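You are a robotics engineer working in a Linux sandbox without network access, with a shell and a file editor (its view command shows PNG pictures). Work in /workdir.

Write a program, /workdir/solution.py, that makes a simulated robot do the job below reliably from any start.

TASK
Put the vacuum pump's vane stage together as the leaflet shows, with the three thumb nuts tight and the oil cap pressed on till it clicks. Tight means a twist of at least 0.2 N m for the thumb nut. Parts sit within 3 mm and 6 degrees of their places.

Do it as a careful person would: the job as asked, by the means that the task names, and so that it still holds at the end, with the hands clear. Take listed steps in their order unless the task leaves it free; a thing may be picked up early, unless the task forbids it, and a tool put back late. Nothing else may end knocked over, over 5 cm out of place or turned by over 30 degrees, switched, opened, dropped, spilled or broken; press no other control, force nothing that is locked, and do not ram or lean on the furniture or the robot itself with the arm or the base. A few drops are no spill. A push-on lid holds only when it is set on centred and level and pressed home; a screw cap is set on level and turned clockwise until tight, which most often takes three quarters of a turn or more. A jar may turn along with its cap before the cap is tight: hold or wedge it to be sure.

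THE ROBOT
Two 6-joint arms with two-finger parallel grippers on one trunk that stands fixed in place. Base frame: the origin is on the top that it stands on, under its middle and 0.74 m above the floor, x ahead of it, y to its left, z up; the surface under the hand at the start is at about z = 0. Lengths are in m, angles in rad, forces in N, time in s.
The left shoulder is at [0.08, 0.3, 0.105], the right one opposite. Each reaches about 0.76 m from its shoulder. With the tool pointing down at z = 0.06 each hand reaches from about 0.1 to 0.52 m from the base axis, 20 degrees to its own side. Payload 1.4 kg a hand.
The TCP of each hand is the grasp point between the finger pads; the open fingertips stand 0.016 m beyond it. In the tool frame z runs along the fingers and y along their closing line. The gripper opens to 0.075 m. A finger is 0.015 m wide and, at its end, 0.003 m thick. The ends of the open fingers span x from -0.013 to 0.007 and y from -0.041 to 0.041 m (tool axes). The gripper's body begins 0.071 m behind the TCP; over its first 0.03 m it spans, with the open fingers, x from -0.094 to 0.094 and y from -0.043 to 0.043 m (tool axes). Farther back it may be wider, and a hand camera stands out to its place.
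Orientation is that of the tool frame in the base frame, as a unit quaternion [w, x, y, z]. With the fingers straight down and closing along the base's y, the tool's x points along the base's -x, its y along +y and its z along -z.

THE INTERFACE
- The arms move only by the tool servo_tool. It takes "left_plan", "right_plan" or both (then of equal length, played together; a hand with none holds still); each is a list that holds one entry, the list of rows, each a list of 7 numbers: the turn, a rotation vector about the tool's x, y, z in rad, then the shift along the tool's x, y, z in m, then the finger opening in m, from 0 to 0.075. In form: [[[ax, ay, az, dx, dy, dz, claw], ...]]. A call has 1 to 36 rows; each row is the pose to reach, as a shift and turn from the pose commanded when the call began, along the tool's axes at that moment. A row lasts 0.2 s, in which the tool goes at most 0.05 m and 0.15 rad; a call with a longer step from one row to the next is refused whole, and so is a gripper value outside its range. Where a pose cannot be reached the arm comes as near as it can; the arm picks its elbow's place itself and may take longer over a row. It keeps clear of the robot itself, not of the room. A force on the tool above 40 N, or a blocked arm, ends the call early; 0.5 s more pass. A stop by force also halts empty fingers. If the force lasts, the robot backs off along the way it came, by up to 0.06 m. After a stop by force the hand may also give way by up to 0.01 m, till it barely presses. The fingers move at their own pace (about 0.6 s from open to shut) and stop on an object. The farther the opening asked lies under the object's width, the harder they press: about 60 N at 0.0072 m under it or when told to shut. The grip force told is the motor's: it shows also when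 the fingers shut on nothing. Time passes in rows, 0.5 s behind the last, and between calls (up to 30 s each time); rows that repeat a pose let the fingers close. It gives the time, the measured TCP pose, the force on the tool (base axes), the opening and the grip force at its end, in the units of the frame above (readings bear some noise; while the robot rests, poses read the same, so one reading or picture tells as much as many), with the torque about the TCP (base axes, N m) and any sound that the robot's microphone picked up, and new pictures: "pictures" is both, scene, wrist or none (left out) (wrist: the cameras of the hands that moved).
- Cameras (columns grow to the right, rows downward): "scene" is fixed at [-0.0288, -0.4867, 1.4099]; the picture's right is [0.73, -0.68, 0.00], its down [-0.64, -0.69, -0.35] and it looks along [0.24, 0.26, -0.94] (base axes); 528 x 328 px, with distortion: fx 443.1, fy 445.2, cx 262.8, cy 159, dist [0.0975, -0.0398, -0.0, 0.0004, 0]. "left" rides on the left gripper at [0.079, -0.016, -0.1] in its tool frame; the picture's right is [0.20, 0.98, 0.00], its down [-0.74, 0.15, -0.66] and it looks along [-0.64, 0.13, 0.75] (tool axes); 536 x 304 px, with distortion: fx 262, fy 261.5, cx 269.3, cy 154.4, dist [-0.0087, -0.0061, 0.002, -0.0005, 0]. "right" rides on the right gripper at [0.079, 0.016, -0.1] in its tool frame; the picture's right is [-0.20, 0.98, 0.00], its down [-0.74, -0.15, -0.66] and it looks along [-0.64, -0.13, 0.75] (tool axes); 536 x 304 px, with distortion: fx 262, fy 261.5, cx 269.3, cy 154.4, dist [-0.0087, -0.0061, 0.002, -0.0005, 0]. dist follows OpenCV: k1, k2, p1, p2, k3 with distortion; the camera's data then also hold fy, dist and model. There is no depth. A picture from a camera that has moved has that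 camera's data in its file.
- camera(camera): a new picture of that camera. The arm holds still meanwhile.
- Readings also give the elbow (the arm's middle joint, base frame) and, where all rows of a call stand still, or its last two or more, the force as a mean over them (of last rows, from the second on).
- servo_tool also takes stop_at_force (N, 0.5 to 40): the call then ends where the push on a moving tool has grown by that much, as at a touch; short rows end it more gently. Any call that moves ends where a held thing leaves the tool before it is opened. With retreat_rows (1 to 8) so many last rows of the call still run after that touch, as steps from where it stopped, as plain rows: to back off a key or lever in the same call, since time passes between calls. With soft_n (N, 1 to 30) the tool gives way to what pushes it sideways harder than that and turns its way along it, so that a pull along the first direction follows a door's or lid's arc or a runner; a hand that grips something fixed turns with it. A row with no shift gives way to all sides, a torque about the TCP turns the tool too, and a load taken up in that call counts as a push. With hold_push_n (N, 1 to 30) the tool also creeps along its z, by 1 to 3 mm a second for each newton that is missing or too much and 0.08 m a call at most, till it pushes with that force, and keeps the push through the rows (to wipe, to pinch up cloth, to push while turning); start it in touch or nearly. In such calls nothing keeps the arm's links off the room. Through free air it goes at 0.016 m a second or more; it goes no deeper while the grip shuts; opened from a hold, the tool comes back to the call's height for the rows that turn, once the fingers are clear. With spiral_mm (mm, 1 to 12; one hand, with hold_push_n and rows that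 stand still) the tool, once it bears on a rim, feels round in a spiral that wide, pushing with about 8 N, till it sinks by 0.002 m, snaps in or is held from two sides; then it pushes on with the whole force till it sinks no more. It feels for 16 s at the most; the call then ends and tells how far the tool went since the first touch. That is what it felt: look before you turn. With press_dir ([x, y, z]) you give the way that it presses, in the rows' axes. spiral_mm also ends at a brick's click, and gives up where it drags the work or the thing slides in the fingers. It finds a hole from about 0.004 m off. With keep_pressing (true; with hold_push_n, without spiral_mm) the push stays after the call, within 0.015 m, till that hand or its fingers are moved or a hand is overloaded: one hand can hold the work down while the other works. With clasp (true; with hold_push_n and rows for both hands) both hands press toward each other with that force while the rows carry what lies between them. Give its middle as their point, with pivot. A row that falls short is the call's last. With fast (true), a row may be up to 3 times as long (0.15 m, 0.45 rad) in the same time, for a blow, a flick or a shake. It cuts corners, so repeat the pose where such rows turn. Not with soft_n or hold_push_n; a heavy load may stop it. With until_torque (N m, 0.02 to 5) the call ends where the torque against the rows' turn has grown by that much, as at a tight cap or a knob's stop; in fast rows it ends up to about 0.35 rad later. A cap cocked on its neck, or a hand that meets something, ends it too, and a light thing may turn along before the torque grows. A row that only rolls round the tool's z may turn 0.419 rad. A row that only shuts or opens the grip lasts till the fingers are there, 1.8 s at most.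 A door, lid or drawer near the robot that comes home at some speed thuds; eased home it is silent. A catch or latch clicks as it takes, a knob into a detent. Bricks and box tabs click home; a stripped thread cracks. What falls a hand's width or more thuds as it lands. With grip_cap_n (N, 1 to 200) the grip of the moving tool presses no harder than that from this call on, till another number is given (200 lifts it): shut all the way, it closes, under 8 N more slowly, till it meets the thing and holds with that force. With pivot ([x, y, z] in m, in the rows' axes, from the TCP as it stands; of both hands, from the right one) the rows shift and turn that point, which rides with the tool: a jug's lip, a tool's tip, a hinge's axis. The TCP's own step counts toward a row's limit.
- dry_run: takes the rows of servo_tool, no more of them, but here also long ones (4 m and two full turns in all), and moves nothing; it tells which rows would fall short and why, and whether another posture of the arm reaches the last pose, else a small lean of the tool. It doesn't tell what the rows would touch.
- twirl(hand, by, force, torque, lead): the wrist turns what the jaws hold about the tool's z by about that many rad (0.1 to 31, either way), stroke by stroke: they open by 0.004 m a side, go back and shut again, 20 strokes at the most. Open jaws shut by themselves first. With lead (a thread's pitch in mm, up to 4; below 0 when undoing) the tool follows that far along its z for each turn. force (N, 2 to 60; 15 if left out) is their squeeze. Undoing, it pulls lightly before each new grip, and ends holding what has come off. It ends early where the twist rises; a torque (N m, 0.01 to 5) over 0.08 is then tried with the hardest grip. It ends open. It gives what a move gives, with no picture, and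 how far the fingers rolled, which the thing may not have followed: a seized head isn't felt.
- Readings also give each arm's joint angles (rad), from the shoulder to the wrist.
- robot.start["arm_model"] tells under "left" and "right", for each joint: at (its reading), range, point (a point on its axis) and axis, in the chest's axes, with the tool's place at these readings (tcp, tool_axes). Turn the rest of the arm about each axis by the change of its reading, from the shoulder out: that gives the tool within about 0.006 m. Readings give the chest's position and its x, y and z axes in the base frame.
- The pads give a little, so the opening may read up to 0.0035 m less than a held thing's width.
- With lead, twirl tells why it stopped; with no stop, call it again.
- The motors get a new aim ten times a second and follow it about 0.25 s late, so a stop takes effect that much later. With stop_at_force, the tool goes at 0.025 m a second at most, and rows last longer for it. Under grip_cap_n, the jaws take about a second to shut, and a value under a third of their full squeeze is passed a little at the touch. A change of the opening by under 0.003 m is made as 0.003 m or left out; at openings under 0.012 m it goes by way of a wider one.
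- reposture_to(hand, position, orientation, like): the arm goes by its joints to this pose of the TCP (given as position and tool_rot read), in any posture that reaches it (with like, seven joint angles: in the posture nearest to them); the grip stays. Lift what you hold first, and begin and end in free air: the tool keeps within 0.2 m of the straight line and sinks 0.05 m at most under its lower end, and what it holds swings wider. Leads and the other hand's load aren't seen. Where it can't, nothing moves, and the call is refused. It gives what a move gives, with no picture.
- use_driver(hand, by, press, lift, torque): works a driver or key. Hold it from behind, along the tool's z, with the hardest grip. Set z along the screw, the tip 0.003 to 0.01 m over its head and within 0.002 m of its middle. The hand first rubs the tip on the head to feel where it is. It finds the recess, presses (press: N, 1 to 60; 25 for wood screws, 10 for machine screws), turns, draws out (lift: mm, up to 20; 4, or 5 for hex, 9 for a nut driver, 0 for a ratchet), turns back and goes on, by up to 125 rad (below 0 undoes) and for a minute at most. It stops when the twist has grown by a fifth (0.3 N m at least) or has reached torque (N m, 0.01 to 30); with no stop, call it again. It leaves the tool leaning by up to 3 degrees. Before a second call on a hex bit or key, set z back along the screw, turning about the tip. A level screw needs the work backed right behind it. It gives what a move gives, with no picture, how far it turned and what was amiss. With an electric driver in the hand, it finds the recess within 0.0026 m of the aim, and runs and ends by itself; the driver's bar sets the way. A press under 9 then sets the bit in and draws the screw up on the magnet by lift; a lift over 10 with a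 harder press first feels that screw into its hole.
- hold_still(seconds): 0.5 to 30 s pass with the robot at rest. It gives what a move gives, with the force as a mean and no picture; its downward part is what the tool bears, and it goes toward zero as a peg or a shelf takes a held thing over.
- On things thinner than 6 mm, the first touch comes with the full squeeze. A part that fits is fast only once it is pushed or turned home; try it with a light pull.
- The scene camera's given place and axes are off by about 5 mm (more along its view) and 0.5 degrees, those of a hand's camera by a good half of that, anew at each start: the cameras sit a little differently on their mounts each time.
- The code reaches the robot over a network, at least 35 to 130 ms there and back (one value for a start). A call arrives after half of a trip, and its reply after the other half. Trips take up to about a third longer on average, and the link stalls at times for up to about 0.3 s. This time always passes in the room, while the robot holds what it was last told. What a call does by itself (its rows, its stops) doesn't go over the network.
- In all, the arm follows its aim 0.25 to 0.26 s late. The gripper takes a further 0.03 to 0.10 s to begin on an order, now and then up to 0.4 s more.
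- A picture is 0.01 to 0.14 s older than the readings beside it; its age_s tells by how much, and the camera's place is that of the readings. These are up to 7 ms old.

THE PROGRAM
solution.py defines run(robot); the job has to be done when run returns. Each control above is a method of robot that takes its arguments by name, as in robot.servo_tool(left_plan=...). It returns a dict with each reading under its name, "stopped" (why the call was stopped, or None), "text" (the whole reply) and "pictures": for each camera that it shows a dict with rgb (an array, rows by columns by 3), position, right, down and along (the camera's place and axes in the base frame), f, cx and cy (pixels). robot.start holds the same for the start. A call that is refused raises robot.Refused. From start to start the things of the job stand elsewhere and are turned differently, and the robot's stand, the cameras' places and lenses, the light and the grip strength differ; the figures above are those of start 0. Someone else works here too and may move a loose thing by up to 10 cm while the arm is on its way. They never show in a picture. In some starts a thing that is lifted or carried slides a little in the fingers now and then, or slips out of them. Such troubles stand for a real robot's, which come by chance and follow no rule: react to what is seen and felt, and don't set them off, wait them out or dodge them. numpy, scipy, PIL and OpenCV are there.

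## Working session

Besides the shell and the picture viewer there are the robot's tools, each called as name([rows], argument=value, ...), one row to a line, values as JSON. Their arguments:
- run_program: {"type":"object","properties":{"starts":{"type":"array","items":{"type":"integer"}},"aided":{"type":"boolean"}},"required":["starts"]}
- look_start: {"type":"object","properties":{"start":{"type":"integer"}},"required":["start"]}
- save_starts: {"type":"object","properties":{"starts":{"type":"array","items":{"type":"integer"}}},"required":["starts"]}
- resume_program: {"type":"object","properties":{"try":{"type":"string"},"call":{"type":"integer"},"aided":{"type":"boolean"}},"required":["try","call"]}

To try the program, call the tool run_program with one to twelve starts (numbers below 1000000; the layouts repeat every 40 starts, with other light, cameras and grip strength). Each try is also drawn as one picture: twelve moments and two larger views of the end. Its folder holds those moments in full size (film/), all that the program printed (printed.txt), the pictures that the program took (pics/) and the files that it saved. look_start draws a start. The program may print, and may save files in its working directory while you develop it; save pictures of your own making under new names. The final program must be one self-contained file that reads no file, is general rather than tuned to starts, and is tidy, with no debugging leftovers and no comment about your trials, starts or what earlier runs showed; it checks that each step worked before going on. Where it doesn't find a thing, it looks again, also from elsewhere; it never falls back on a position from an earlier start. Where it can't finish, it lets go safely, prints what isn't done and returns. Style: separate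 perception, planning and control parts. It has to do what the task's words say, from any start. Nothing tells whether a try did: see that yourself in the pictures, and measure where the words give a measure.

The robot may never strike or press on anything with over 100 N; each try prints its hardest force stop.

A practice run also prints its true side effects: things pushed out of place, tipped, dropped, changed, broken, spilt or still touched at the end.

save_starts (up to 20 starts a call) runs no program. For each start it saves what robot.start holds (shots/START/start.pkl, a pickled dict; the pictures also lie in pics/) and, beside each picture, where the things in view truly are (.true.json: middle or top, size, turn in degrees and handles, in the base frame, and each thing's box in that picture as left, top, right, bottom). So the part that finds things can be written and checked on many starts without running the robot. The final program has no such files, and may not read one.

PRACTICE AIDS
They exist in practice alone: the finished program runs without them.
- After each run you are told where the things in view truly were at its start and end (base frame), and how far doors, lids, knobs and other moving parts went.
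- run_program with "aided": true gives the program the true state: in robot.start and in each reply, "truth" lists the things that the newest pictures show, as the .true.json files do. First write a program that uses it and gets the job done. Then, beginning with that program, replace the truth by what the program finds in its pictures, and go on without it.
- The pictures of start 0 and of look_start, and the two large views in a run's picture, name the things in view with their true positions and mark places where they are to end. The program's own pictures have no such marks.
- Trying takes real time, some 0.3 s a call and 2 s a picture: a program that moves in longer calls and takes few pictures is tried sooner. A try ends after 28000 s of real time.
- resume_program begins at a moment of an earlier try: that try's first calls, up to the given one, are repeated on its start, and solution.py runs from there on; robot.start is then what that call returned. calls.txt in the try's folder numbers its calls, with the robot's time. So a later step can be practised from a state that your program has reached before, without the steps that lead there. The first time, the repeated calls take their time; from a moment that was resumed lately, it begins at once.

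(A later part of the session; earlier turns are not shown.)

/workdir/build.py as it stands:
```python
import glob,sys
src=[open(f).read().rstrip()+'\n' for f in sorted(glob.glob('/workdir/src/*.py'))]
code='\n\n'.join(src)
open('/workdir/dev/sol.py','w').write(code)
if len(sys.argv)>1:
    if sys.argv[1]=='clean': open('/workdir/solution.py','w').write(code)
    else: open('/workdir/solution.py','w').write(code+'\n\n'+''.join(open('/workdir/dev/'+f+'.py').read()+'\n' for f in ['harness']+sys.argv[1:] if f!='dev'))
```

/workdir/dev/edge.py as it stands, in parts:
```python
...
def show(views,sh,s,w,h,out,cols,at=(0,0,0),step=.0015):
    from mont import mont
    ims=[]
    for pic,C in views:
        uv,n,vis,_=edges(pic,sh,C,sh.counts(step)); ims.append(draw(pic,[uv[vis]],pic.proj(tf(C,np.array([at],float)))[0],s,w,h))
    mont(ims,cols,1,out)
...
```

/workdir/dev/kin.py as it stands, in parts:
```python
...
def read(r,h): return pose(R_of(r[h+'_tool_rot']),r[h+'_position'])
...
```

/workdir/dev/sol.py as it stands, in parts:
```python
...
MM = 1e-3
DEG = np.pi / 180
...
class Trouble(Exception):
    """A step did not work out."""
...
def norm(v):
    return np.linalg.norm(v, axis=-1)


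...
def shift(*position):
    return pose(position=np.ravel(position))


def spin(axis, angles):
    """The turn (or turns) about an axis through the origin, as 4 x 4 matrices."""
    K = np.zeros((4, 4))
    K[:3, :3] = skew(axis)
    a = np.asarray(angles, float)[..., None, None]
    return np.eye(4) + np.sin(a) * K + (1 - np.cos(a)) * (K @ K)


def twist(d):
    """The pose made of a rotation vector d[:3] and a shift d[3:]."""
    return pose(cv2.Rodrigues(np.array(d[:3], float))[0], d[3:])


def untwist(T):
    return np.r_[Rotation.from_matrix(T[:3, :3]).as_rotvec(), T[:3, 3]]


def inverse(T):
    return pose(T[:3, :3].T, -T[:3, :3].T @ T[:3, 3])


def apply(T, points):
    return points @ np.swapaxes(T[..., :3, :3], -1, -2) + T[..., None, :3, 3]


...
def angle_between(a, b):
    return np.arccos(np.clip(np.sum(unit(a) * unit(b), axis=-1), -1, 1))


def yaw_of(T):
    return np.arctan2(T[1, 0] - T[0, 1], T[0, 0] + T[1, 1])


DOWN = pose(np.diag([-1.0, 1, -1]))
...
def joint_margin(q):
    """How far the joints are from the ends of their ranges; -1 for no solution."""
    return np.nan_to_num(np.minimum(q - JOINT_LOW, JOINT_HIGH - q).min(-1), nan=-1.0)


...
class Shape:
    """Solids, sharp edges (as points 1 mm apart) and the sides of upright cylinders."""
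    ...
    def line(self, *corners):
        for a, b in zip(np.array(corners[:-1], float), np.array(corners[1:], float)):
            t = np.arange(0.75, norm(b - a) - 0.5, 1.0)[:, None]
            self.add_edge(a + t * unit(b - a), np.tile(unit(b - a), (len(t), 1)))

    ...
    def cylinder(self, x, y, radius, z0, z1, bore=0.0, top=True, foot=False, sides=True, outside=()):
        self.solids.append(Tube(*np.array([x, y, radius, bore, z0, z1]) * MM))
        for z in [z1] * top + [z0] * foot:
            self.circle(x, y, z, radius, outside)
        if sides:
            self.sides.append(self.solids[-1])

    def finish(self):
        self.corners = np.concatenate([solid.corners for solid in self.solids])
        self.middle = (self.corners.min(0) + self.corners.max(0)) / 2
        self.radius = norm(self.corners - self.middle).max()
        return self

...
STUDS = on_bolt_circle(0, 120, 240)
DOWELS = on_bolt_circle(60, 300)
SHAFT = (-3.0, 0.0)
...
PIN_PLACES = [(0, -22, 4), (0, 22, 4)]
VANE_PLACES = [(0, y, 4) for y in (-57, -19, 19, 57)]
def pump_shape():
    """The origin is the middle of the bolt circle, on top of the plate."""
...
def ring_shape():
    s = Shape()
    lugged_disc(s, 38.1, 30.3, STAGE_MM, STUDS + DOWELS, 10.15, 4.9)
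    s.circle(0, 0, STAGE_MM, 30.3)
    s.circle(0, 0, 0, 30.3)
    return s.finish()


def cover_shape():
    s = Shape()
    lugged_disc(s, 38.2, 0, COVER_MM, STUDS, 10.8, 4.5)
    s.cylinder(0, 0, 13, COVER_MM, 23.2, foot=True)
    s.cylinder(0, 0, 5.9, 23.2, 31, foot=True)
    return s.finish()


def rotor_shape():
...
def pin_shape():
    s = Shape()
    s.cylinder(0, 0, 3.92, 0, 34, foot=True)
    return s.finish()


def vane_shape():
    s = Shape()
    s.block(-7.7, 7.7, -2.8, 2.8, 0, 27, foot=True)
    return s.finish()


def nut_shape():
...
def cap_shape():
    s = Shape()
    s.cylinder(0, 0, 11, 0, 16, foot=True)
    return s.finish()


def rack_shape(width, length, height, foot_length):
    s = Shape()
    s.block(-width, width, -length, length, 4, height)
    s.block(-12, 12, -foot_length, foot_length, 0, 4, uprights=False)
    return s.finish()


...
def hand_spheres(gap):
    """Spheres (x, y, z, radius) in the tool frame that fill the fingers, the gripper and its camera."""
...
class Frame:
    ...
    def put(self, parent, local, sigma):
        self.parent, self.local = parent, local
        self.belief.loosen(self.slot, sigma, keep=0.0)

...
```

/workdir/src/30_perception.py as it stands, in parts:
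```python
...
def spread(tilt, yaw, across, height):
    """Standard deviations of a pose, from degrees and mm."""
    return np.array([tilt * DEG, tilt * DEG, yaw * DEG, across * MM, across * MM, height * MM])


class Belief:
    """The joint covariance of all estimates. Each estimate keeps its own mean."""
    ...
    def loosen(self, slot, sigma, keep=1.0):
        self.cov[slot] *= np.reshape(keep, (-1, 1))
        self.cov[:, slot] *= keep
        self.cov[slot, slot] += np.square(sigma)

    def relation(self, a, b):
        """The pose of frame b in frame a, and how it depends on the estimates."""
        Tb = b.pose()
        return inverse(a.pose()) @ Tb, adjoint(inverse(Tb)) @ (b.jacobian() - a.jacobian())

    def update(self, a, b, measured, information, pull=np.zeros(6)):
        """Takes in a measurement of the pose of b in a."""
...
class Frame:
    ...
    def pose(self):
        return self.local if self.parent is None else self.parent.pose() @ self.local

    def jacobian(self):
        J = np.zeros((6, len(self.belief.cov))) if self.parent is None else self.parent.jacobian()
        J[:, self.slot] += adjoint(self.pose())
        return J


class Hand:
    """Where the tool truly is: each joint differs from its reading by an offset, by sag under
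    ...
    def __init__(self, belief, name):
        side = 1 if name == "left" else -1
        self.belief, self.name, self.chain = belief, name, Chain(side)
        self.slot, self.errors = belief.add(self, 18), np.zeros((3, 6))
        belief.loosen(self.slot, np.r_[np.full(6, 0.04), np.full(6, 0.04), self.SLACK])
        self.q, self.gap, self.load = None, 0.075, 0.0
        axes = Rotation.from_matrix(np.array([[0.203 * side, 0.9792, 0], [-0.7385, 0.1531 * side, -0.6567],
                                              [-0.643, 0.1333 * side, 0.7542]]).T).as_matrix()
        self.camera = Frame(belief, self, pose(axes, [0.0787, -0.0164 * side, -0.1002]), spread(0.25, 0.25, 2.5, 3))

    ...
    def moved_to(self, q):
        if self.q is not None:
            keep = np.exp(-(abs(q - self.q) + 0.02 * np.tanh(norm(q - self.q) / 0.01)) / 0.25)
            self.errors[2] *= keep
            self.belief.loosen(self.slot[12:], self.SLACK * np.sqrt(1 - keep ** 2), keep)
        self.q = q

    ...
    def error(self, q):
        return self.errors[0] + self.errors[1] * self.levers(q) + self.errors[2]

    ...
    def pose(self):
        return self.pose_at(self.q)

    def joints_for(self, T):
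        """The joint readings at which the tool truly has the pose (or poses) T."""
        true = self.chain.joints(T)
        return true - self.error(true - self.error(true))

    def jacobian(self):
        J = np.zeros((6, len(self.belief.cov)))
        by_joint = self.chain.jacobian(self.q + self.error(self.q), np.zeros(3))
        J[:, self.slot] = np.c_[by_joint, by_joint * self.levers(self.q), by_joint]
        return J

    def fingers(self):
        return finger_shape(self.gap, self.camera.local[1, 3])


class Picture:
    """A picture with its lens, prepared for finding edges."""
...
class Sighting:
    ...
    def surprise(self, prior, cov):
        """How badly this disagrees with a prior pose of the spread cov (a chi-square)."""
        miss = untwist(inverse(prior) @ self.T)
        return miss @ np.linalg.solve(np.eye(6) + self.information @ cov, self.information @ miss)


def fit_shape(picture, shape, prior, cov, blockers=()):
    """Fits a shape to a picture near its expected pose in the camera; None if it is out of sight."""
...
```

```bash
cd /workdir/src
cat > 25_kinds.py <<'EOF'
ALL_ROUND = np.arange(0, 360, 15)
PITCHES = (-20, -10, 0, 10, 20, 30, 40, 50)


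def pinches(yaws, width, floor, top, at=(0, 0), cost=0.0, pitches=PITCHES):
    """Ways to pinch a thing from above between two heights: (tool pose in the thing, width, cost).
    The fingers close level, across the yaw, and may lean about their closing line."""
    found = []
    for yaw, pitch in itertools.product(np.asarray(yaws) * DEG, np.asarray(pitches) * DEG):
        beyond = ((top - floor) / 2 - FINGER_FRONT * abs(np.sin(pitch))) / np.cos(pitch)
        tool = (shift(np.array([*at, (top + floor) / 2]) * MM) @ spin(Z, yaw) @ spin(Y, -pitch) @ DOWN
                @ shift(0, 0, (beyond - FINGER[0, 0]) * MM))
        found.append((tool, width * MM, cost + 2 * (pitch - 10 * DEG) ** 2))
    return found


class Kind:
    """A kind of thing: its shape, the turns about its axis that change nothing, and its grips."""

    def __init__(self, name, shape, turns=(0,), grips=(), weight=0.0):
        self.name, self.shape, self.weight = name, shape, weight
        self.turns = spin(Z, np.asarray(turns) * DEG)
        self.round = len(turns) > 4
        self.height = shape.corners[:, 2].max()
        self.grips, self.widths, self.costs = (np.array([grip[k] for grip in grips]) for k in range(3))


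PUMP = Kind("pump base", pump_shape())
PIN_RACK = Kind("pin rack", rack_shape(15, 38, 14.8, 60), (0, 180))
VANE_RACK = Kind("vane rack", rack_shape(16, 74, 12.5, 94), (0, 180))
PIN = Kind("dowel pin", pin_shape(), ALL_ROUND, pinches(ALL_ROUND, 8, 19, 34))
ROTOR = Kind("rotor", rotor_shape(), (0, 90, 180, 270),
             pinches([a for a in ALL_ROUND if 20 < a % 90 < 70], 52, 10, 28), 0.4)
RING = Kind("stator ring", ring_shape(), grips=[
    grip for a in (30, 90, 150, 165, 180, 195, 210, 270, 330)
    for grip in pinches((a - 90, a + 90), 7.8, 15, 28, (34.2 * np.cos(a * DEG), 34.2 * np.sin(a * DEG)))], weight=0.5)
VANE = Kind("vane", vane_shape(), (0, 180), pinches((0, 180), 5.6, 17, 27) + pinches((90, 270), 15.4, 17, 27, cost=1.5))
COVER = Kind("end cover", cover_shape(), (0, 120, 240), pinches(ALL_ROUND, 26, 11, 23), 0.3)
NUT = Kind("thumb nut", nut_shape(), ALL_ROUND, pinches(ALL_ROUND, 26, 9, 22))
CAP = Kind("oil cap", cap_shape(), ALL_ROUND, pinches(ALL_ROUND, 22, 4, 16))
EOF
cat > 35_world.py <<'EOF'
class Thing(Frame):
    """A thing of the job. Its parent is the hand that holds it, the thing it sits in, or None."""

    def __init__(self, belief, kind, parent, local, sigma):
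        super().__init__(belief, parent, local, sigma)
        self.kind, self.shape, self.name = kind, kind.shape, kind.name
        self.seen = None  # in the newest picture: True, False (missing) or None (out of sight)
        self.fitted = False


class World:
    """Both hands and all things found so far."""

    def __init__(self):
        self.belief = Belief()
        self.hands = {name: Hand(self.belief, name) for name in ("left", "right")}
        self.things, self.picture = [], None

    def add(self, kind, local, sigma, parent=None):
        self.things.append(Thing(self.belief, kind, parent, local, sigma))
        return self.things[-1]

    def all(self, kind):
        return [thing for thing in self.things if thing.kind is kind]

    def held_by(self, hand):
        return next((thing for thing in self.things if thing.parent is hand), None)

    def blockers(self, hand, thing=None):
        """What may hide the thing from the hand's camera, with the poses in that camera."""
        into = inverse(hand.camera.pose())
        found = [(hand.fingers(), inverse(hand.camera.local))]
        for other in self.things:
            if other is not thing:
                if thing is not None:
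                    a, b = (apply(into @ t.pose(), t.shape.middle[None])[0] for t in (thing, other))
                    if angle_between(a, b) > 1.3 * (thing.shape.radius / norm(a) + other.shape.radius / norm(b)):
                        continue
                found.append((other.shape, into @ other.pose()))
        return found

    def look(self, hand, data):
        """Brings the estimates in line with a new picture from the hand's camera."""
        self.picture = Picture(data, covered_rows=48)
        if self.held_by(hand) is None and hand.gap > 0.014 and hand.finger_looks < 8:
            self.sight_fingers(hand)
        eye = hand.camera.pose()[:3, 3]
        for thing in sorted(self.things, key=lambda t: norm(t.pose()[:3, 3] - eye) / t.shape.radius):
            thing.seen = self.sight(hand, thing)

    def sight_fingers(self, hand):
        T, J = self.belief.relation(hand.camera, hand)
        fit = fit_shape(self.picture, hand.fingers(), T, 2 * J @ self.belief.cov @ J.T)
        if fit and fit.support > 0.6:
            self.belief.update(hand.camera, hand, fit.T, 0.3 * fit.information, 0.3 * fit.pull)
            hand.finger_looks += 1

    def sight(self, hand, thing):
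        T, J = self.belief.relation(hand.camera, thing)
        if norm(T[:3, 3]) > 0.2 + 3 * thing.shape.radius:
            return None
        cov = J @ self.belief.cov @ J.T
        if thing.parent is hand:
            jolt = spread(4, 3, 1.5, 1.5)
        elif thing.parent is None and len(thing.kind.grips):
            jolt = spread(0.1, 4, 2.5, 0.1)
        else:
            jolt = spread(0.5, 0.5, 0.8, 0.8)
        fit = fit_shape(self.picture, thing.shape, T, 2 * cov + np.diag(jolt ** 2), self.blockers(hand, thing))
        trace("sight", hand, thing, fit, T, cov)
        if fit is None or fit.length < 30 + 1.2 * thing.shape.radius / MM:
            return None
        if fit.support < 0.45:
            return False
        if fit.surprise(T, cov) > 25:
            if len(thing.kind.grips):
                self.belief.loosen(thing.slot, jolt)
            else:
                self.belief.loosen(hand.slot[12:], 2 * hand.SLACK)
        self.belief.update(hand.camera, thing, fit.T, fit.information, fit.pull)
        return True
EOF
sed -i 's/self.q, self.gap, self.load = None, 0.075, 0.0/self.q, self.gap, self.load, self.finger_looks = None, 0.075, 0.0, 0/' 30_perception.py
cat > 50_planning.py <<'EOF'
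# ======================================================================================
# Planning: free space, routes, and the choice of arm and grip
# ======================================================================================

def stand_shape():
    """The camera mast and the feet of both arms."""
    s = Shape()
    s.cylinder(0, 0, 55, 0, 30)
    s.cylinder(0, 0, 28, 0, 700)
    for y in (-300, 300):
        s.cylinder(60, y, 58, 0, 150)
    return s.finish()


STAND = stand_shape()
EASY_LOW = np.maximum(JOINT_LOW, [-2.3, -0.5, 0.55, -2, 0.5, -3])


def ease(q):
    """Like joint_margin, but it also keeps the arm from folding onto itself or stretching straight."""
    return np.minimum(joint_margin(q), np.nan_to_num((q - EASY_LOW).min(-1), nan=-1.0))


def between(waypoints, step=0.03):
    """Joint vectors along straight lines through the waypoints, the first one included."""
    parts = [np.asarray(waypoints[:1])]
    for a, b in zip(waypoints, waypoints[1:]):
        parts.append(np.linspace(a, b, int(abs((b - a) * [1, 1, 1, 0.7, 0.6, 0.4]).max() / step) + 2)[1:])
    return np.concatenate(parts)


class Planner:
    def __init__(self, world):
        self.world, self.random = world, np.random.default_rng(0)

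    @staticmethod
    def link_spheres(points):
        """Spheres along the upper arm, the forearm and the wrist."""
        centres = [points[..., a, :] + t * (points[..., a + 1, :] - points[..., a, :])
                   for a, ts in ((1, (0.25, 0.5, 0.75, 1)), (2, (0.25, 0.5, 0.75, 1)), (3, (1,))) for t in ts]
        return np.stack(centres, -2), np.full(len(centres), 0.045)

    def clearance(self, hand, q, gap, ignore=None):
        """For a stack of joint vectors: the least distance of the arm and its load from all else."""
        T, points, _ = hand.chain.links(q + hand.error(q))
        spheres, held = hand_spheres(gap), self.world.held_by(hand)
        if held is not None and held is not ignore:
            skin = apply(held.local, np.r_[held.shape.corners, held.shape.points[::8]])
            spheres = np.r_[spheres, np.c_[skin, np.zeros(len(skin))]]
        links, link_radii = self.link_spheres(points)
        own = apply(T, spheres[:, :3])
        least = (norm(own[:, :, None] - links[:, None, :3]) - spheres[:, 3:] - 0.03).min((1, 2))
        least = np.minimum(least, (STAND.distance(own) - spheres[:, 3]).min(1))
        centres, radii = np.concatenate([own, links[:, 3:]], 1), np.r_[spheres[:, 3], link_radii[3:]]
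        least = np.minimum(least, (centres[..., 2] - radii).min(1))
        least = np.minimum(least, STAND.solids[1].distance(links).min(1) - 0.045)
        other = next(h for h in self.world.hands.values() if h is not hand)
        T_other, points, _ = other.chain.links(other.q)
        bulk = np.r_[self.link_spheres(points)[0], apply(T_other, np.array([[0, 0, -0.03], [-0.04, 0, -0.09], [0.04, 0, -0.09]]))]
        least = np.minimum(least, (norm(centres[:, :, None] - bulk) - radii[:, None] - 0.075).min((1, 2)))
        for thing in self.world.things:
            if thing is not held and thing is not ignore:
                local = apply(inverse(thing.pose()), centres)
                near = norm(local - thing.shape.middle) - radii < thing.shape.radius + 0.03
                if near.any():
                    distance = np.ones(near.shape)
                    distance[near] = thing.shape.distance(local[near])
                    least = np.minimum(least, (distance - radii).min(1))
        return least

    @staticmethod
    def raised(hand, q, height):
        """The joints with the tool lifted by shoulder and elbow alone."""
        q = q.copy()
        for _ in range(4):
            J = hand.chain.jacobian(q, hand.chain.tool(q)[:3, 3])[3:, 1:3]
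            q[1:3] += np.linalg.solve(J.T @ J + 1e-3 * np.eye(2), J.T @ Z * height / 4)
        return np.clip(q, EASY_LOW + 0.03, JOINT_HIGH - 0.03)

    def is_free(self, hand, path, gap):
        room = self.clearance(hand, path, gap)
        tcp = hand.chain.tool(path)[:, :3, 3]
        needed = np.minimum.reduce([np.full(len(path), 0.018)] + [
            room[k] - 0.002 + 0.25 * norm(tcp - tcp[k]) for k in (0, -1)])
        return bool((room >= needed).all())

    def route(self, hand, goal, gap):
        """A free path of joint vectors from where the arm is to the goal."""
        start, middle = hand.q, (hand.q + goal) / 2
        heights = (0.03, 0.06, 0.1, 0.15)
        detours = [[]] + [[self.raised(hand, middle, h)] for h in heights] + [
            [self.raised(hand, start, a), self.raised(hand, goal, b)] for a in heights for b in heights]
        detours.sort(key=lambda vias: len(between([start, *vias, goal])))
        for _ in range(60):
            via = self.raised(hand, middle + self.random.normal(0, [0.4, 0.4, 0.3, 0.4, 0.2, 0.6]), 0.12)
            detours.append([self.raised(hand, start, 0.06), via, self.raised(hand, goal, 0.06)])
        for vias in detours:
            path = between([start, *vias, goal])
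            if self.is_free(hand, path, gap):
                return path
        raise Trouble("there is no free way for the arm")

    def cost(self, hand, tools, rises, gap, ignore):
        """How awkward each tool pose is, if the tool also has to reach the rises straight above it."""
        flat = tools.reshape(-1, 4, 4)
        _, first, back = np.unique(flat.reshape(len(flat), -1).round(5) + 0.0, axis=0, return_index=True, return_inverse=True)
        q = np.array([hand.joints_for(shift(0, 0, rise) @ flat[first]) for rise in rises])
        margin = ease(q).min(0)
        cost, usable = np.full(len(first), np.inf), margin > 0.07
        if usable.any():
            room = self.clearance(hand, q[0][usable], gap, ignore)
            cost[usable] = np.where(room > 0.0008, 30 * np.maximum(0.25 - margin[usable], 0) ** 2
                                    + 0.004 / (np.clip(room, 0, 0.012) + 0.001), np.inf)
        return cost[back.ravel()].reshape(tools.shape[:-2])

    def pick_costs(self, hand, thing, T):
        kind, cost = thing.kind, thing.kind.costs.copy()
        for width in np.unique(kind.widths):
            same = kind.widths == width
            cost[same] += self.cost(hand, T @ kind.grips[same], (0, 0.03), width + 0.01, thing)
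        return cost

    def place_costs(self, hand, thing, goal, low, high):
        """For each grip, the cost of the best of the thing's turns at the goal."""
        kind, cost = thing.kind, np.zeros(len(thing.kind.grips))
        for width in np.unique(kind.widths):
            same = kind.widths == width
            tools = goal @ shift(0, 0, low) @ kind.turns[:, None] @ kind.grips[same]
            cost[same] = self.cost(hand, tools, (0, high - low), width + 0.005, thing).min(0)
        return cost

    def best_grip(self, thing, start, goal, low, high, hands=None):
        """The cheapest way to carry a thing from start to goal in one grip: (cost, hand, grip index)."""
        best = (np.inf, None, None)
        for hand in hands or self.world.hands.values():
            cost = self.pick_costs(hand, thing, start)
            if np.isfinite(cost).any():
                cost = cost + self.place_costs(hand, thing, goal, low, high)
                if cost.min() < best[0]:
                    best = (cost.min(), hand, cost.argmin())
        return best

    def best_turn(self, hand, thing, goal, low, high):
        """The goal, turned as suits the hand that now holds the thing; None if it is out of reach."""
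        turns = thing.kind.turns
        tools = goal @ shift(0, 0, low) @ turns @ inverse(thing.local)
        cost = self.cost(hand, tools, (0, high - low), hand.gap + 0.005, thing)
        return turns[cost.argmin()] if np.isfinite(cost.min()) else None
EOF
cat > 60_control.py <<'EOF'
# ======================================================================================
# Control: moving one arm against the friction of its joints
# ======================================================================================

def read_pose(reply, name):
    w, x, y, z = reply[name + "_tool_rot"]
    return pose(Rotation.from_quat([x, y, z, w]).as_matrix(), reply[name + "_position"])


def read_joints(reply, hand):
    """The joint readings, sharpened by the tool's pose, which is told with more digits."""
    q = np.array(reply[hand.name + "_joint angles"])[[0, 1, 3, 4, 5, 6]]
    T, told = hand.chain.tool(q), read_pose(reply, hand.name)
    miss = np.r_[untwist(told @ inverse(T))[:3], told[:3, 3] - T[:3, 3]]
    J, weight = hand.chain.jacobian(q, T[:3, 3]), np.repeat([8e-4, 1e-4], 3) ** -2
    return q + np.linalg.solve(J.T @ (J * weight[:, None]) + np.eye(6) / 7e-4 ** 2, J.T @ (weight * miss))


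class Arm:
    """Sends joint paths as rows. A joint only moves once its aim leads it by its friction, so each
    aim is put that far ahead; the leads and the droop under a load are learnt along the way."""

    def __init__(self, robot, world, hand):
        self.robot, self.world, self.hand, self.name = robot, world, hand, hand.name
        self.lead = np.array([0.009, 0.024, 0.019, 0.023, 0.02, 0.017])
        self.bias = np.array([0, -0.005, -0.003, 0, 0, 0])
        self.command, self.opening, self.reply = None, 0.075, robot.start
        self.take(robot.start)

    def take(self, reply):
        """Passes a reply's readings and pictures on to the world."""
        self.reply = reply
        for hand in self.world.hands.values():
            hand.moved_to(read_joints(reply, hand))
            hand.gap = reply[hand.name + "_finger_gap"]
        if reply.get("stopped") or any("out of reach" in key for key in reply):
            self.command = None
        if reply is not self.robot.start and self.name in (reply.get("pictures") or {}):
            self.world.look(self.hand, reply["pictures"][self.name])

    def anchor(self):
        """Makes the commanded pose, which the rows count from, a known one."""
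        T = self.hand.chain.tool(self.hand.q + self.bias)
        x, y, z, w = Rotation.from_matrix(T[:3, :3]).as_quat().tolist()
        self.take(self.robot.reposture_to(hand=self.name, position=T[:3, 3].tolist(), orientation=[w, x, y, z]))
        self.command = T

    def send(self, aims, look=False, openings=None, **options):
        """Runs through the joint aims, one row each, with more rows where a step is too long."""
        if self.command is None:
            self.anchor()
        chain = self.hand.chain
        openings = np.broadcast_to(self.opening if openings is None else openings, len(aims))
        rows, last = [], self.command
        for T, opening in zip(chain.tool(np.asarray(aims)), openings):
            step = untwist(inverse(last) @ T)
            count = int(max(norm(step[:3]) / 0.148, norm(step[3:]) / 0.049)) + 1
            rows += [(last @ twist(step * k / count), float(opening)) for k in range(1, count + 1)]
            last = T
        self.opening = float(openings[-1])
        while rows and self.command is not None:
            now, rows = rows[:36], rows[36:]
            plan = [[*untwist(inverse(self.command) @ T).tolist(), opening] for T, opening in now]
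            self.command = now[-1][0]
            self.take(self.robot.servo_tool(**{self.name + "_plan": [plan]}, **options,
                                            pictures="wrist" if look and not rows else "none"))
        return self.command is not None

    def paced(self, path, stride):
        """The path cut into rows of even length that start and end gently."""
        T = self.hand.chain.tool(path)
        turn = np.arccos(np.clip((np.einsum("nij,nij->n", T[1:, :3, :3], T[:-1, :3, :3]) - 1) / 2, -1, 1))
        along = np.r_[0, np.cumsum(np.maximum(norm(np.diff(T[:, :3, 3], axis=0)) / stride, turn / 0.125))]
        marks = np.cumsum(np.r_[0.5, np.ones(max(0, int(np.ceil(along[-1] - 1)))), 0.5])
        return np.array([np.interp(marks / marks[-1] * along[-1], along, joint) for joint in path.T]).T

    def follow(self, path, stride=0.04, look=False, learn=True, **options):
        """Follows a path of joint vectors that begins where the arm is."""
        start = self.hand.q
        marks = self.paced(np.asarray(path), stride)
        steps = np.diff(marks, axis=0, prepend=start[None])
        heading = np.clip(steps / 0.0008, -1, 1)
        aims = marks + self.bias + heading * self.lead
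        aims = np.r_[[start + self.bias + heading[0] * self.lead], aims, aims[-1:], [marks[-1] + self.bias]]
        done = self.send(np.clip(aims, JOINT_LOW + 0.003, JOINT_HIGH - 0.003), look, **options)
        trace("follow", self, start, marks, aims, learn)
        return done

    def line_to(self, tool):
        """The path that takes the true tool straight to a pose."""
        start = self.hand.pose()
        step = untwist(inverse(start) @ tool)
        count = int(max(norm(step[:3]) / 0.1, norm(step[3:]) / 0.01)) + 1
        path = self.hand.joints_for(np.array([start @ twist(step * k / count) for k in range(1, count + 1)]))
        if joint_margin(path).min() < -0.01:
            raise Trouble("the arm cannot reach that pose")
        return np.r_[[self.hand.q], path]

    def move(self, tool, stride=0.012, **options):
        return self.follow(self.line_to(tool), stride, **options)

    def rest(self, opening=None, rows=1, look=False, **options):
        """Stays put, perhaps to move the fingers or to take a picture."""
        return self.send([self.hand.q + self.bias] * rows, look, opening, **options)
EOF
cat > 01_trace.py <<'EOF'
def trace(*args):
    pass
EOF
cat > ../dev/harness.py <<'EOF'
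import pickle as _pk, time as _time, traceback as _tb
np.set_printoptions(precision=2,suppress=True,linewidth=200)
LOG=[]; EV=[]; _out=open('trace.txt','w'); NCALL=[0]
def say(*a):
    print(f'[{NCALL[0]}]',*a,file=_out,flush=True)
def trace(what,*a):
    if what=='sight':
        hand,thing,fit,T,cov=a
        if fit is not None:
            d=untwist(inverse(T)@fit.T)
            say(f'     see {thing.name[:9]:9s} sup {fit.support:.2f} len {fit.length:4.0f} chi {fit.surprise(T,cov):5.1f}',np.r_[d[:3]/DEG,d[3:]/MM].round(1))
            EV.append(dict(ev='sight',n=NCALL[0],hand=hand.name,name=thing.name,prior=T,fit=fit.T,info=fit.information,support=fit.support,length=fit.length,q=hand.q,gap=hand.gap,load=hand.load,
                held=thing.parent is hand,idx=thing.slot[0],blockers=[(getattr(next((k for k in KINDS_() if k.shape is s),None),'name',None),P) for s,P in W[0].blockers(hand,thing)]))
    elif what=='follow':
        arm,start,marks,aims,learn=a
        EV.append(dict(ev='follow',n=NCALL[0],hand=arm.name,start=start,marks=marks,aims=aims,end=arm.hand.q,load=arm.hand.load,learn=learn))
    else: say(what,*a)
def KINDS_(): return [v for v in globals().values() if isinstance(v,Kind)]
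W=[None]
class Logged:
    def __init__(s,robot): s.robot=robot; s.start=robot.start; s.Refused=robot.Refused; LOG.append(('start',{},robot.start))
    def __getattr__(s,name):
        def call(**k):
            t=_time.time()
            try: r=getattr(s.robot,name)(**k)
            except s.robot.Refused as e:
                LOG.append((name,k,str(e))); NCALL[0]+=1; say('REFUSED',name,e); raise
            LOG.append((name,k,r)); NCALL[0]+=1
            h=k.get('hand') or ('left' if 'left_plan' in k else 'right')
            known=('stopped','text','time_s','pictures','truth','chest position','chest axes')
            extra={a:b for a,b in r.items() if a not in known and not a.startswith(('left_','right_')) and 'joints allow' not in a}
            say(f"  {name} {h} rows {len(k.get(h+'_plan',[[]])[0])} t {r.get('time_s')} gap {r.get(h+'_finger_gap')} F {r.get(h+'_ft_force')} M {r.get(h+'_ft_torque')}",r.get('stopped') or '',extra or '')
            return r
        return call
def dump(): _pk.dump((LOG,EV),open('log.pkl','wb'))
def checkpoint(job):
    arms=list(job.arms.values()); keep=[(a.robot,a.reply) for a in arms]; r=job.robot
    for a in arms: a.robot=None; a.reply=None
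    job.robot=None; pic=job.world.picture; job.world.picture=None
    class P(_pk.Pickler):
        def persistent_id(s,o):
            for n,v in globals().items():
                if isinstance(v,Kind) and (o is v or o is v.shape): return n+('' if o is v else '.shape')
                if isinstance(v,type) and o is v: return n
    P(open(f'cp{NCALL[0]}.pkl','wb')).dump(job)
    for a,(x,y) in zip(arms,keep): a.robot=x; a.reply=y
    job.robot=r; job.world.picture=pic; say('CHECKPOINT')
def restore(path,robot):
    class U(_pk.Unpickler):
        def persistent_load(s,n): return eval(n)
    job=U(open(path,'rb')).load(); job.robot=robot; W[0]=job.world
    for a in job.arms.values(): a.robot=robot; a.reply=robot.start
    NCALL[0]=int(path.split('cp')[-1].split('.')[0]); return job
EOF
cd ..; grep -n "" runs/009_start5/calls.txt | head -8; python - <<'EOF'
import json,glob
ys=[]
for s in range(40):
    T={}
    for c in('scene','left','right'):
        for t in json.load(open(f'/workdir/shots/{s}/pics/000_{c}.true.json'))['things']: T[(t['name'],tuple(t['centre']))]=t
    can=[t for t in T.values() if t['name']=='oil can']; pins=[t['centre'][1] for t in T.values() if t['name']=='dowel pin']; v=[t['centre'][1] for t in T.values() if t['name']=='vane']
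    ys.append((s,round(can[0]['centre'][1]-.5,3) if can else round(max(pins)-.332,3) if len(pins)==2 else round(max(v)+.183,3) if v else None))
print(ys)
EOF
```

```text
1:1 1.2 s reposture_to
2:2 3.2 s servo_tool
3:3 5.7 s servo_tool
4:4 8.1 s servo_tool
5:5 10.5 s servo_tool
6:6 12.9 s servo_tool
7:7 15.3 s servo_tool
8:8 17.6 s servo_tool
[(0, -0.1), (1, -0.2), (2, 0.0), (3, -0.1), (4, None), (5, 0.0), (6, 0.0), (7, -0.15), (8, 0.2), (9, -0.05), (10, 0.0), (11, -0.05), (12, 0.3), (13, -0.1), (14, -0.1), (15, -0.1), (16, -0.1), (17, -0.1), (18, 0.3), (19, 0.1), (20, 0.1), (21, -0.2), (22, -0.1), (23, -0.15), (24, -0.1), (25, 0.0), (26, 0.0), (27, -0.05), (28, 0.0), (29, 0.1), (30, 0.0), (31, 0.0), (32, -0.1), (33, 0.1), (34, -0.3), (35, 0.0), (36, -0.05), (37, 0.0), (38, -0.1), (39, -0.2)]
```

```bash
cd /workdir/src
python - <<'EOF'
s=open('50_planning.py').read()
s=s.replace("def clearance(self, hand, q, gap, ignore=None):","def clearance(self, hand, q, gap, ignore=None, alone=False):")
old=s[s.index("        other = next(h for h"):s.index("        for thing in self.world.things:\n            if thing is not held")]
new='''        for other in () if alone else set(self.world.hands.values()) - {hand}:
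            T_other, points, _ = other.chain.links(other.q)
            bulk = np.r_[self.link_spheres(points)[0], apply(T_other, HAND_BULK)]
            least = np.minimum(least, (norm(centres[:, :, None] - bulk) - radii[:, None] - 0.075).min((1, 2)))
'''
s=s.replace(old,new).replace("STAND = stand_shape()\n","STAND = stand_shape()\nHAND_BULK = np.array([[0, 0, -0.03], [-0.04, 0, -0.09], [0.04, 0, -0.09]])\n")
s=s.replace("self.clearance(hand, q[0][usable], gap, ignore)","self.clearance(hand, q[0][usable], gap, ignore, alone=True)")
open('50_planning.py','w').write(s)
EOF
cat > 70_job.py <<'EOF'
# ======================================================================================
# The job
# ======================================================================================

PARKED = np.array([-0.8, -0.25, 1.15, 1.3, np.pi / 2, 0])


class Seat:
    """A place for a thing, in the frame of the thing that takes it. Heights count from that place:
    the thing meets the first rim at mouth, and the fingers let go at release."""

    def __init__(self, parent, local, mouth=0.0, release=0.0):
        self.parent, self.local, self.mouth, self.release = parent, local, mouth, release

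    def pose(self, height=0.0):
        return (np.eye(4) if self.parent is None else self.parent.pose()) @ self.local @ shift(0, 0, height)

    def offset(self, thing):
        """The twist from the seat to the thing, without the turn that a round thing doesn't show."""
        T = inverse(self.pose()) @ thing.pose()
        return untwist(T @ spin(Z, -yaw_of(T)) if thing.kind.round else T)


class Job:
    def __init__(self, robot):
        self.robot, self.world = robot, World()
        self.planner = Planner(self.world)
        self.arms = {name: Arm(robot, self.world, hand) for name, hand in self.world.hands.items()}

    def travel(self, arm, goal, opening=None, look=False):
        widest = max(arm.hand.gap, opening or 0)
        path = self.planner.route(arm.hand, goal, widest)
        if opening is not None:
            arm.opening = opening
        arm.follow(path, look=look)

    def use(self, hand):
        """The arm of a hand, once the other arm is out of its way."""
        for arm in self.arms.values():
            if arm.hand is not hand and abs(arm.hand.q - PARKED).max() > 0.1:
                self.travel(arm, PARKED)
        return self.arms[hand.name]

    def pick(self, thing, seat):
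        kind = thing.kind
        for _ in range(4):
            before = thing.pose()
            cost, hand, k = self.planner.best_grip(thing, before, seat.pose(), seat.release, seat.mouth + 0.012)
            if hand is None:
                raise Trouble("no grip")
            arm, grip, width = self.use(hand), kind.grips[k], kind.widths[k]
            trace("grip", thing.name, hand.name, cost, "yaw", yaw_of(before @ grip @ DOWN) / DEG, "pitch", np.arcsin(-grip[2, 0]) / DEG, width)
            self.travel(arm, hand.joints_for(shift(0, 0, 0.03) @ before @ grip), min(width + 0.016, 0.075), look=True)
            if thing.seen and norm(thing.pose()[:3, 3] - before[:3, 3]) < 0.008:
                break
        for _ in range(3):
            arm.move(thing.pose() @ grip, look=True)
            miss = untwist(inverse(hand.pose()) @ thing.pose() @ grip)
            trace("at grip", miss[:3] / DEG, miss[3:] / MM)
            if norm(miss[3:]) < 1.6 * MM:
                break
        arm.rest(0.0, rows=4)
        self.attach(hand, thing, grip)
        trace("gap", hand.gap / MM, width / MM, arm.reply[hand.name + "_grip_force"])
        arm.move(shift(0, 0, 0.03) @ hand.pose(), look=True)
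        trace("in hand", (untwist(thing.local @ grip) / np.repeat([DEG, MM], 3)))
        return arm

    def attach(self, hand, thing, grip):
        """Notes that the pads have squared the thing up and centred it between them."""
        closing, point = grip[:3, 1], grip[:3, 3]
        thing.put(hand, inverse(hand.pose()) @ thing.pose(), spread(1.2, 1.5, 0.7, 0.5))
        rows = np.array([np.r_[np.cross(point, closing), closing] / (0.15 * MM), np.r_[np.cross(Z, closing), 0, 0, 0] / (0.3 * DEG)])
        self.world.belief.update(hand, thing, inverse(grip), rows.T @ rows)
        hand.load = thing.kind.weight

    def carry(self, arm, thing, seat, height, stride=0.012, look=False, **options):
        """Moves the held thing straight to a height over its seat."""
        goal = seat.pose(height)
        if thing.kind.round:
            goal = goal @ spin(Z, yaw_of(inverse(goal) @ thing.pose()))
        return arm.move(goal @ inverse(thing.local), stride, look=look, **options)

    def present(self, arm, thing, seat):
        hand = arm.hand
        turn = self.planner.best_turn(hand, thing, seat.pose(), seat.release, seat.mouth + 0.012)
        if turn is None:
            raise Trouble("out of reach")
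        seat.local = seat.local @ turn
        self.travel(arm, hand.joints_for(seat.pose(seat.mouth + 0.012) @ inverse(thing.local)), look=True)
        self.report(thing, seat, "presented")

    def report(self, thing, seat, what):
        e = seat.offset(thing)
        trace(what, e[:3] / DEG, (e[3:] - [0, 0, seat.mouth]) / MM)
        return e
EOF
cat > ../dev/truth.py <<'EOF'
def truth_init(job,start):
    import json
    T={}
    for c in('scene','left','right'):
        for t in json.load(open(f'/workdir/shots/{start%40}/pics/000_{c}.true.json'))['things']: T[(t['name'],tuple(t['centre']))]=t
    y0=[-.1,-.2,0,-.1,None,0,0,-.15,.2,-.05,0,-.05,.3,-.1,-.1,-.1,-.1,-.1,.3,.1,.1,-.2,-.1,-.15,-.1,0,0,-.05,0,.1,0,0,-.1,.1,-.3,0,-.05,0,-.1,-.2][start%40]
    w=job.world
    job.pump=w.add(PUMP,shift(.3,y0,.05),spread(.05,2,8,.5))
    r=w.add(PIN_RACK,shift(.38,y0+.31,0),spread(.05,1,3,.3))
    for p in PIN_PLACES: w.add(PIN,shift(np.array(p)*MM),spread(.7,.1,.4,.2),r)
    r=w.add(VANE_RACK,shift(.23,y0-.24,0),spread(.05,1,3,.3))
    for p in VANE_PLACES: w.add(VANE,shift(np.array(p)*MM),spread(.7,1,.4,.2),r)
    for t in T.values():
        k={'slotted rotor':ROTOR,'stator ring':RING,'end cover':COVER,'thumb nut':NUT,'oil cap':CAP}.get(t['name'])
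        if k: w.add(k,shift(*t['centre'][:2],0)@spin(Z,(t['yaw']+90)*DEG),spread(.05,.1 if k.round else 2,3,.2))
def calib(job):
    for arm in job.arms.values():
        job.travel(arm,PARKED)
    for arm in job.arms.values():
        h=arm.hand; d=job.pump.pose()[:3,3]-h.chain.base; az=np.arctan2(d[1],d[0]); job.use(h)
        for da,q2,q3,q4,q6 in((0,-.2,1.1,1.4,0),(.2,0.,1.1,1.4,.9)):
            job.travel(arm,np.array([-h.chain.side*az+da,q2,q3,q4,1.57,q6]),look=True)
EOF
cat > ../dev/e1.py <<'EOF'
def run(robot):
    robot=Logged(robot); job=Job(robot); W[0]=w=job.world
    try:
        truth_init(job,5); calib(job); checkpoint(job)
        for i,(pin,off) in enumerate(zip(w.all(PIN),(0,2))):
            seat=Seat(job.pump,shift(np.array([*DOWELS[i],-14])*MM),.014,.001)
            arm=job.pick(pin,seat); job.present(arm,pin,seat)
            true=seat.local; seat.local=shift(off*MM,0,0)@true
            for k in range(4):
                job.carry(arm,pin,seat,seat.mouth+.003,look=True); e=job.report(pin,seat,'hover')
                if norm(e[3:5])<.5*MM: break
            checkpoint(job)
            job.carry(arm,pin,seat,seat.mouth-.004,look=True); seat.local=true; e=job.report(pin,seat,'down')
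            if e[5]>seat.mouth-.002:
                d=(inverse(arm.hand.pose())[:3,:3]@-Z).tolist()
                r=robot.servo_tool(**{arm.name+'_plan':[[[0,0,0,0,0,0,0.]]*2]},hold_push_n=10,spiral_mm=4,press_dir=d,pictures='wrist'); say(r['text'])
                arm.take(r); arm.command=None; e=job.report(pin,seat,'spiral')
            if e[5]<seat.mouth-.002:
                job.carry(arm,pin,seat,-.004,look=True); job.report(pin,seat,'in')
            arm.rest(.018,rows=3); pin.put(job.pump,inverse(job.pump.pose())@pin.pose(),spread(1,.1,.5,2)); arm.hand.load=0
            arm.move(shift(0,0,.03)@arm.hand.pose(),look=True); job.report(pin,seat,'left')
        checkpoint(job)
    except Exception: say(_tb.format_exc()); print(_tb.format_exc())
    dump()
EOF
cd ..; python build.py truth e1
cat > tmp/t.py <<'EOF'
import sys,time,pickle; sys.path.insert(0,'dev')
from sol import *
exec(open('dev/truth.py').read())
class R: start=pickle.load(open('shots/5/start.pkl','rb'))
job=Job(R); truth_init(job,5); w=job.world; h=w.hands['left']
print(h.chain.tool(PARKED).round(3))
t=time.time(); p=job.planner.route(h,PARKED,.075); print(len(p),time.time()-t)
for th in w.things:
    if len(th.kind.grips):
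        t=time.time(); s={PIN:(DOWELS[0],-14,1,26),ROTOR:(SHAFT,0,1,37),RING:((0,0),0,14,63),VANE:((15,0),0,12,40),COVER:((0,0),28,0,35),NUT:(STUDS[0],36,0,27),CAP:((0,0),51,0,20)}[th.kind]
        c,hd,k=job.planner.best_grip(th,th.pose(),job.pump.pose()@shift(np.array([*s[0],s[1]])*MM),s[2]*MM,s[3]*MM)
        print(th.name,c,hd and hd.name,hd and np.arcsin(-th.kind.grips[k][2,0])/DEG,round(time.time()-t,2))
EOF
python tmp/t.py
```

```text
[[-0.41  -0.717  0.563  0.253]
 [-0.422  0.697  0.58   0.499]
 [-0.808 -0.    -0.589  0.383]
 [ 0.     0.     0.     1.   ]]
29 0.20862722396850586
dowel pin 0.9794707393394255 left 10.0 0.04
dowel pin 0.9794707393394217 left 10.0 0.04
vane 2.991614644879274 right 29.999999999999996 0.01
vane 3.036322278883512 right 10.0 0.02
vane 1.0320344707612126 right 10.0 0.02
vane 0.9158507004313359 right 10.0 0.02
rotor 1.2766886950047742 left -0.0 0.02
stator ring 0.7426197810362751 left 10.0 0.03
end cover 0.6753788148144957 right 10.0 0.03
thumb nut 0.7621753339691814 right 20.0 0.06
thumb nut 1.133241713680022 left 29.999999999999996 0.05
thumb nut 0.7621753339691784 right 20.0 0.05
oil cap 1.1089321055842576 right 20.0 0.06
```

```bash
cd /workdir; sed -i 's/PARKED = np.array(\[-0.8, -0.25, 1.15, 1.3/PARKED = np.array([-0.8, -0.25, 1.55, 1.4/' src/70_job.py; sed -i 's/((0,-.2,1.1,1.4,0),(.2,0.,1.1,1.4,.9))/((0,-.2,1.65,1.4,0),(.2,0.1,1.45,1.4,.9))/' dev/truth.py; python build.py truth e1; python tmp/t.py | head -4
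```

```text
[[-0.63  -0.717  0.298  0.226]
 [-0.649  0.697  0.307  0.47 ]
 [-0.427 -0.    -0.904  0.248]
 [ 0.     0.     0.     1.   ]]
```

run_program(starts=[5], aided=true)

```text
start 5: the program ran to its end; ended at 101 s after 35 calls; force stops 0; side effects: none; picture: runs/010_start5/film.png
truly, at the start (base frame, m): dowel pin middle [0.38, 0.332, 0.021], turned -90.0 degrees; dowel pin middle [0.38, 0.288, 0.021], turned -90.0 degrees; slotted rotor middle [0.212, 0.296, 0.014], turned 171.0 degrees; stator ring middle [0.155, 0.139, 0.014], turned 162.0 degrees; vane middle [0.23, -0.183, 0.018], turned 0.0 degrees; vane middle [0.23, -0.221, 0.018], turned 0.0 degrees; vane middle [0.23, -0.259, 0.018], turned 0.0 degrees; vane middle [0.23, -0.297, 0.018], turned 0.0 degrees; end cover middle [0.341, -0.316, 0.016], turned -120.0 degrees; thumb nut middle [0.133, -0.01, 0.011], turned -99.0 degrees; thumb nut middle [0.041, -0.169, 0.011], turned 110.0 degrees; thumb nut middle [0.42, -0.059, 0.011], turned 78.0 degrees; oil cap middle [0.169, -0.131, 0.008], turned 30.0 degrees; leaflet middle [0.636, -0.101, 0.133], turned -88.0 degrees; oil can middle [0.66, 0.5, 0.093], turned -75.0 degrees; parts bin middle [0.62, -0.58, 0.063], turned -92.0 degrees
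truly, at the end (base frame, m): dowel pin middle [0.323, -0.04, 0.061], turned -75.0 degrees; slotted rotor middle [0.212, 0.296, 0.014], turned 171.0 degrees; stator ring middle [0.155, 0.139, 0.014], turned 162.0 degrees; vane middle [0.23, -0.183, 0.018], turned 0.0 degrees; vane middle [0.23, -0.221, 0.018], turned 0.0 degrees; vane middle [0.23, -0.259, 0.018], turned 0.0 degrees; vane middle [0.23, -0.297, 0.018], turned 0.0 degrees; end cover middle [0.341, -0.316, 0.016], turned -120.0 degrees; thumb nut middle [0.133, -0.01, 0.011], turned -99.0 degrees; thumb nut middle [0.041, -0.169, 0.011], turned 110.0 degrees; thumb nut middle [0.42, -0.059, 0.011], turned 78.0 degrees; oil cap middle [0.169, -0.131, 0.008], turned 30.0 degrees; leaflet middle [0.636, -0.101, 0.133], turned -88.0 degrees
```

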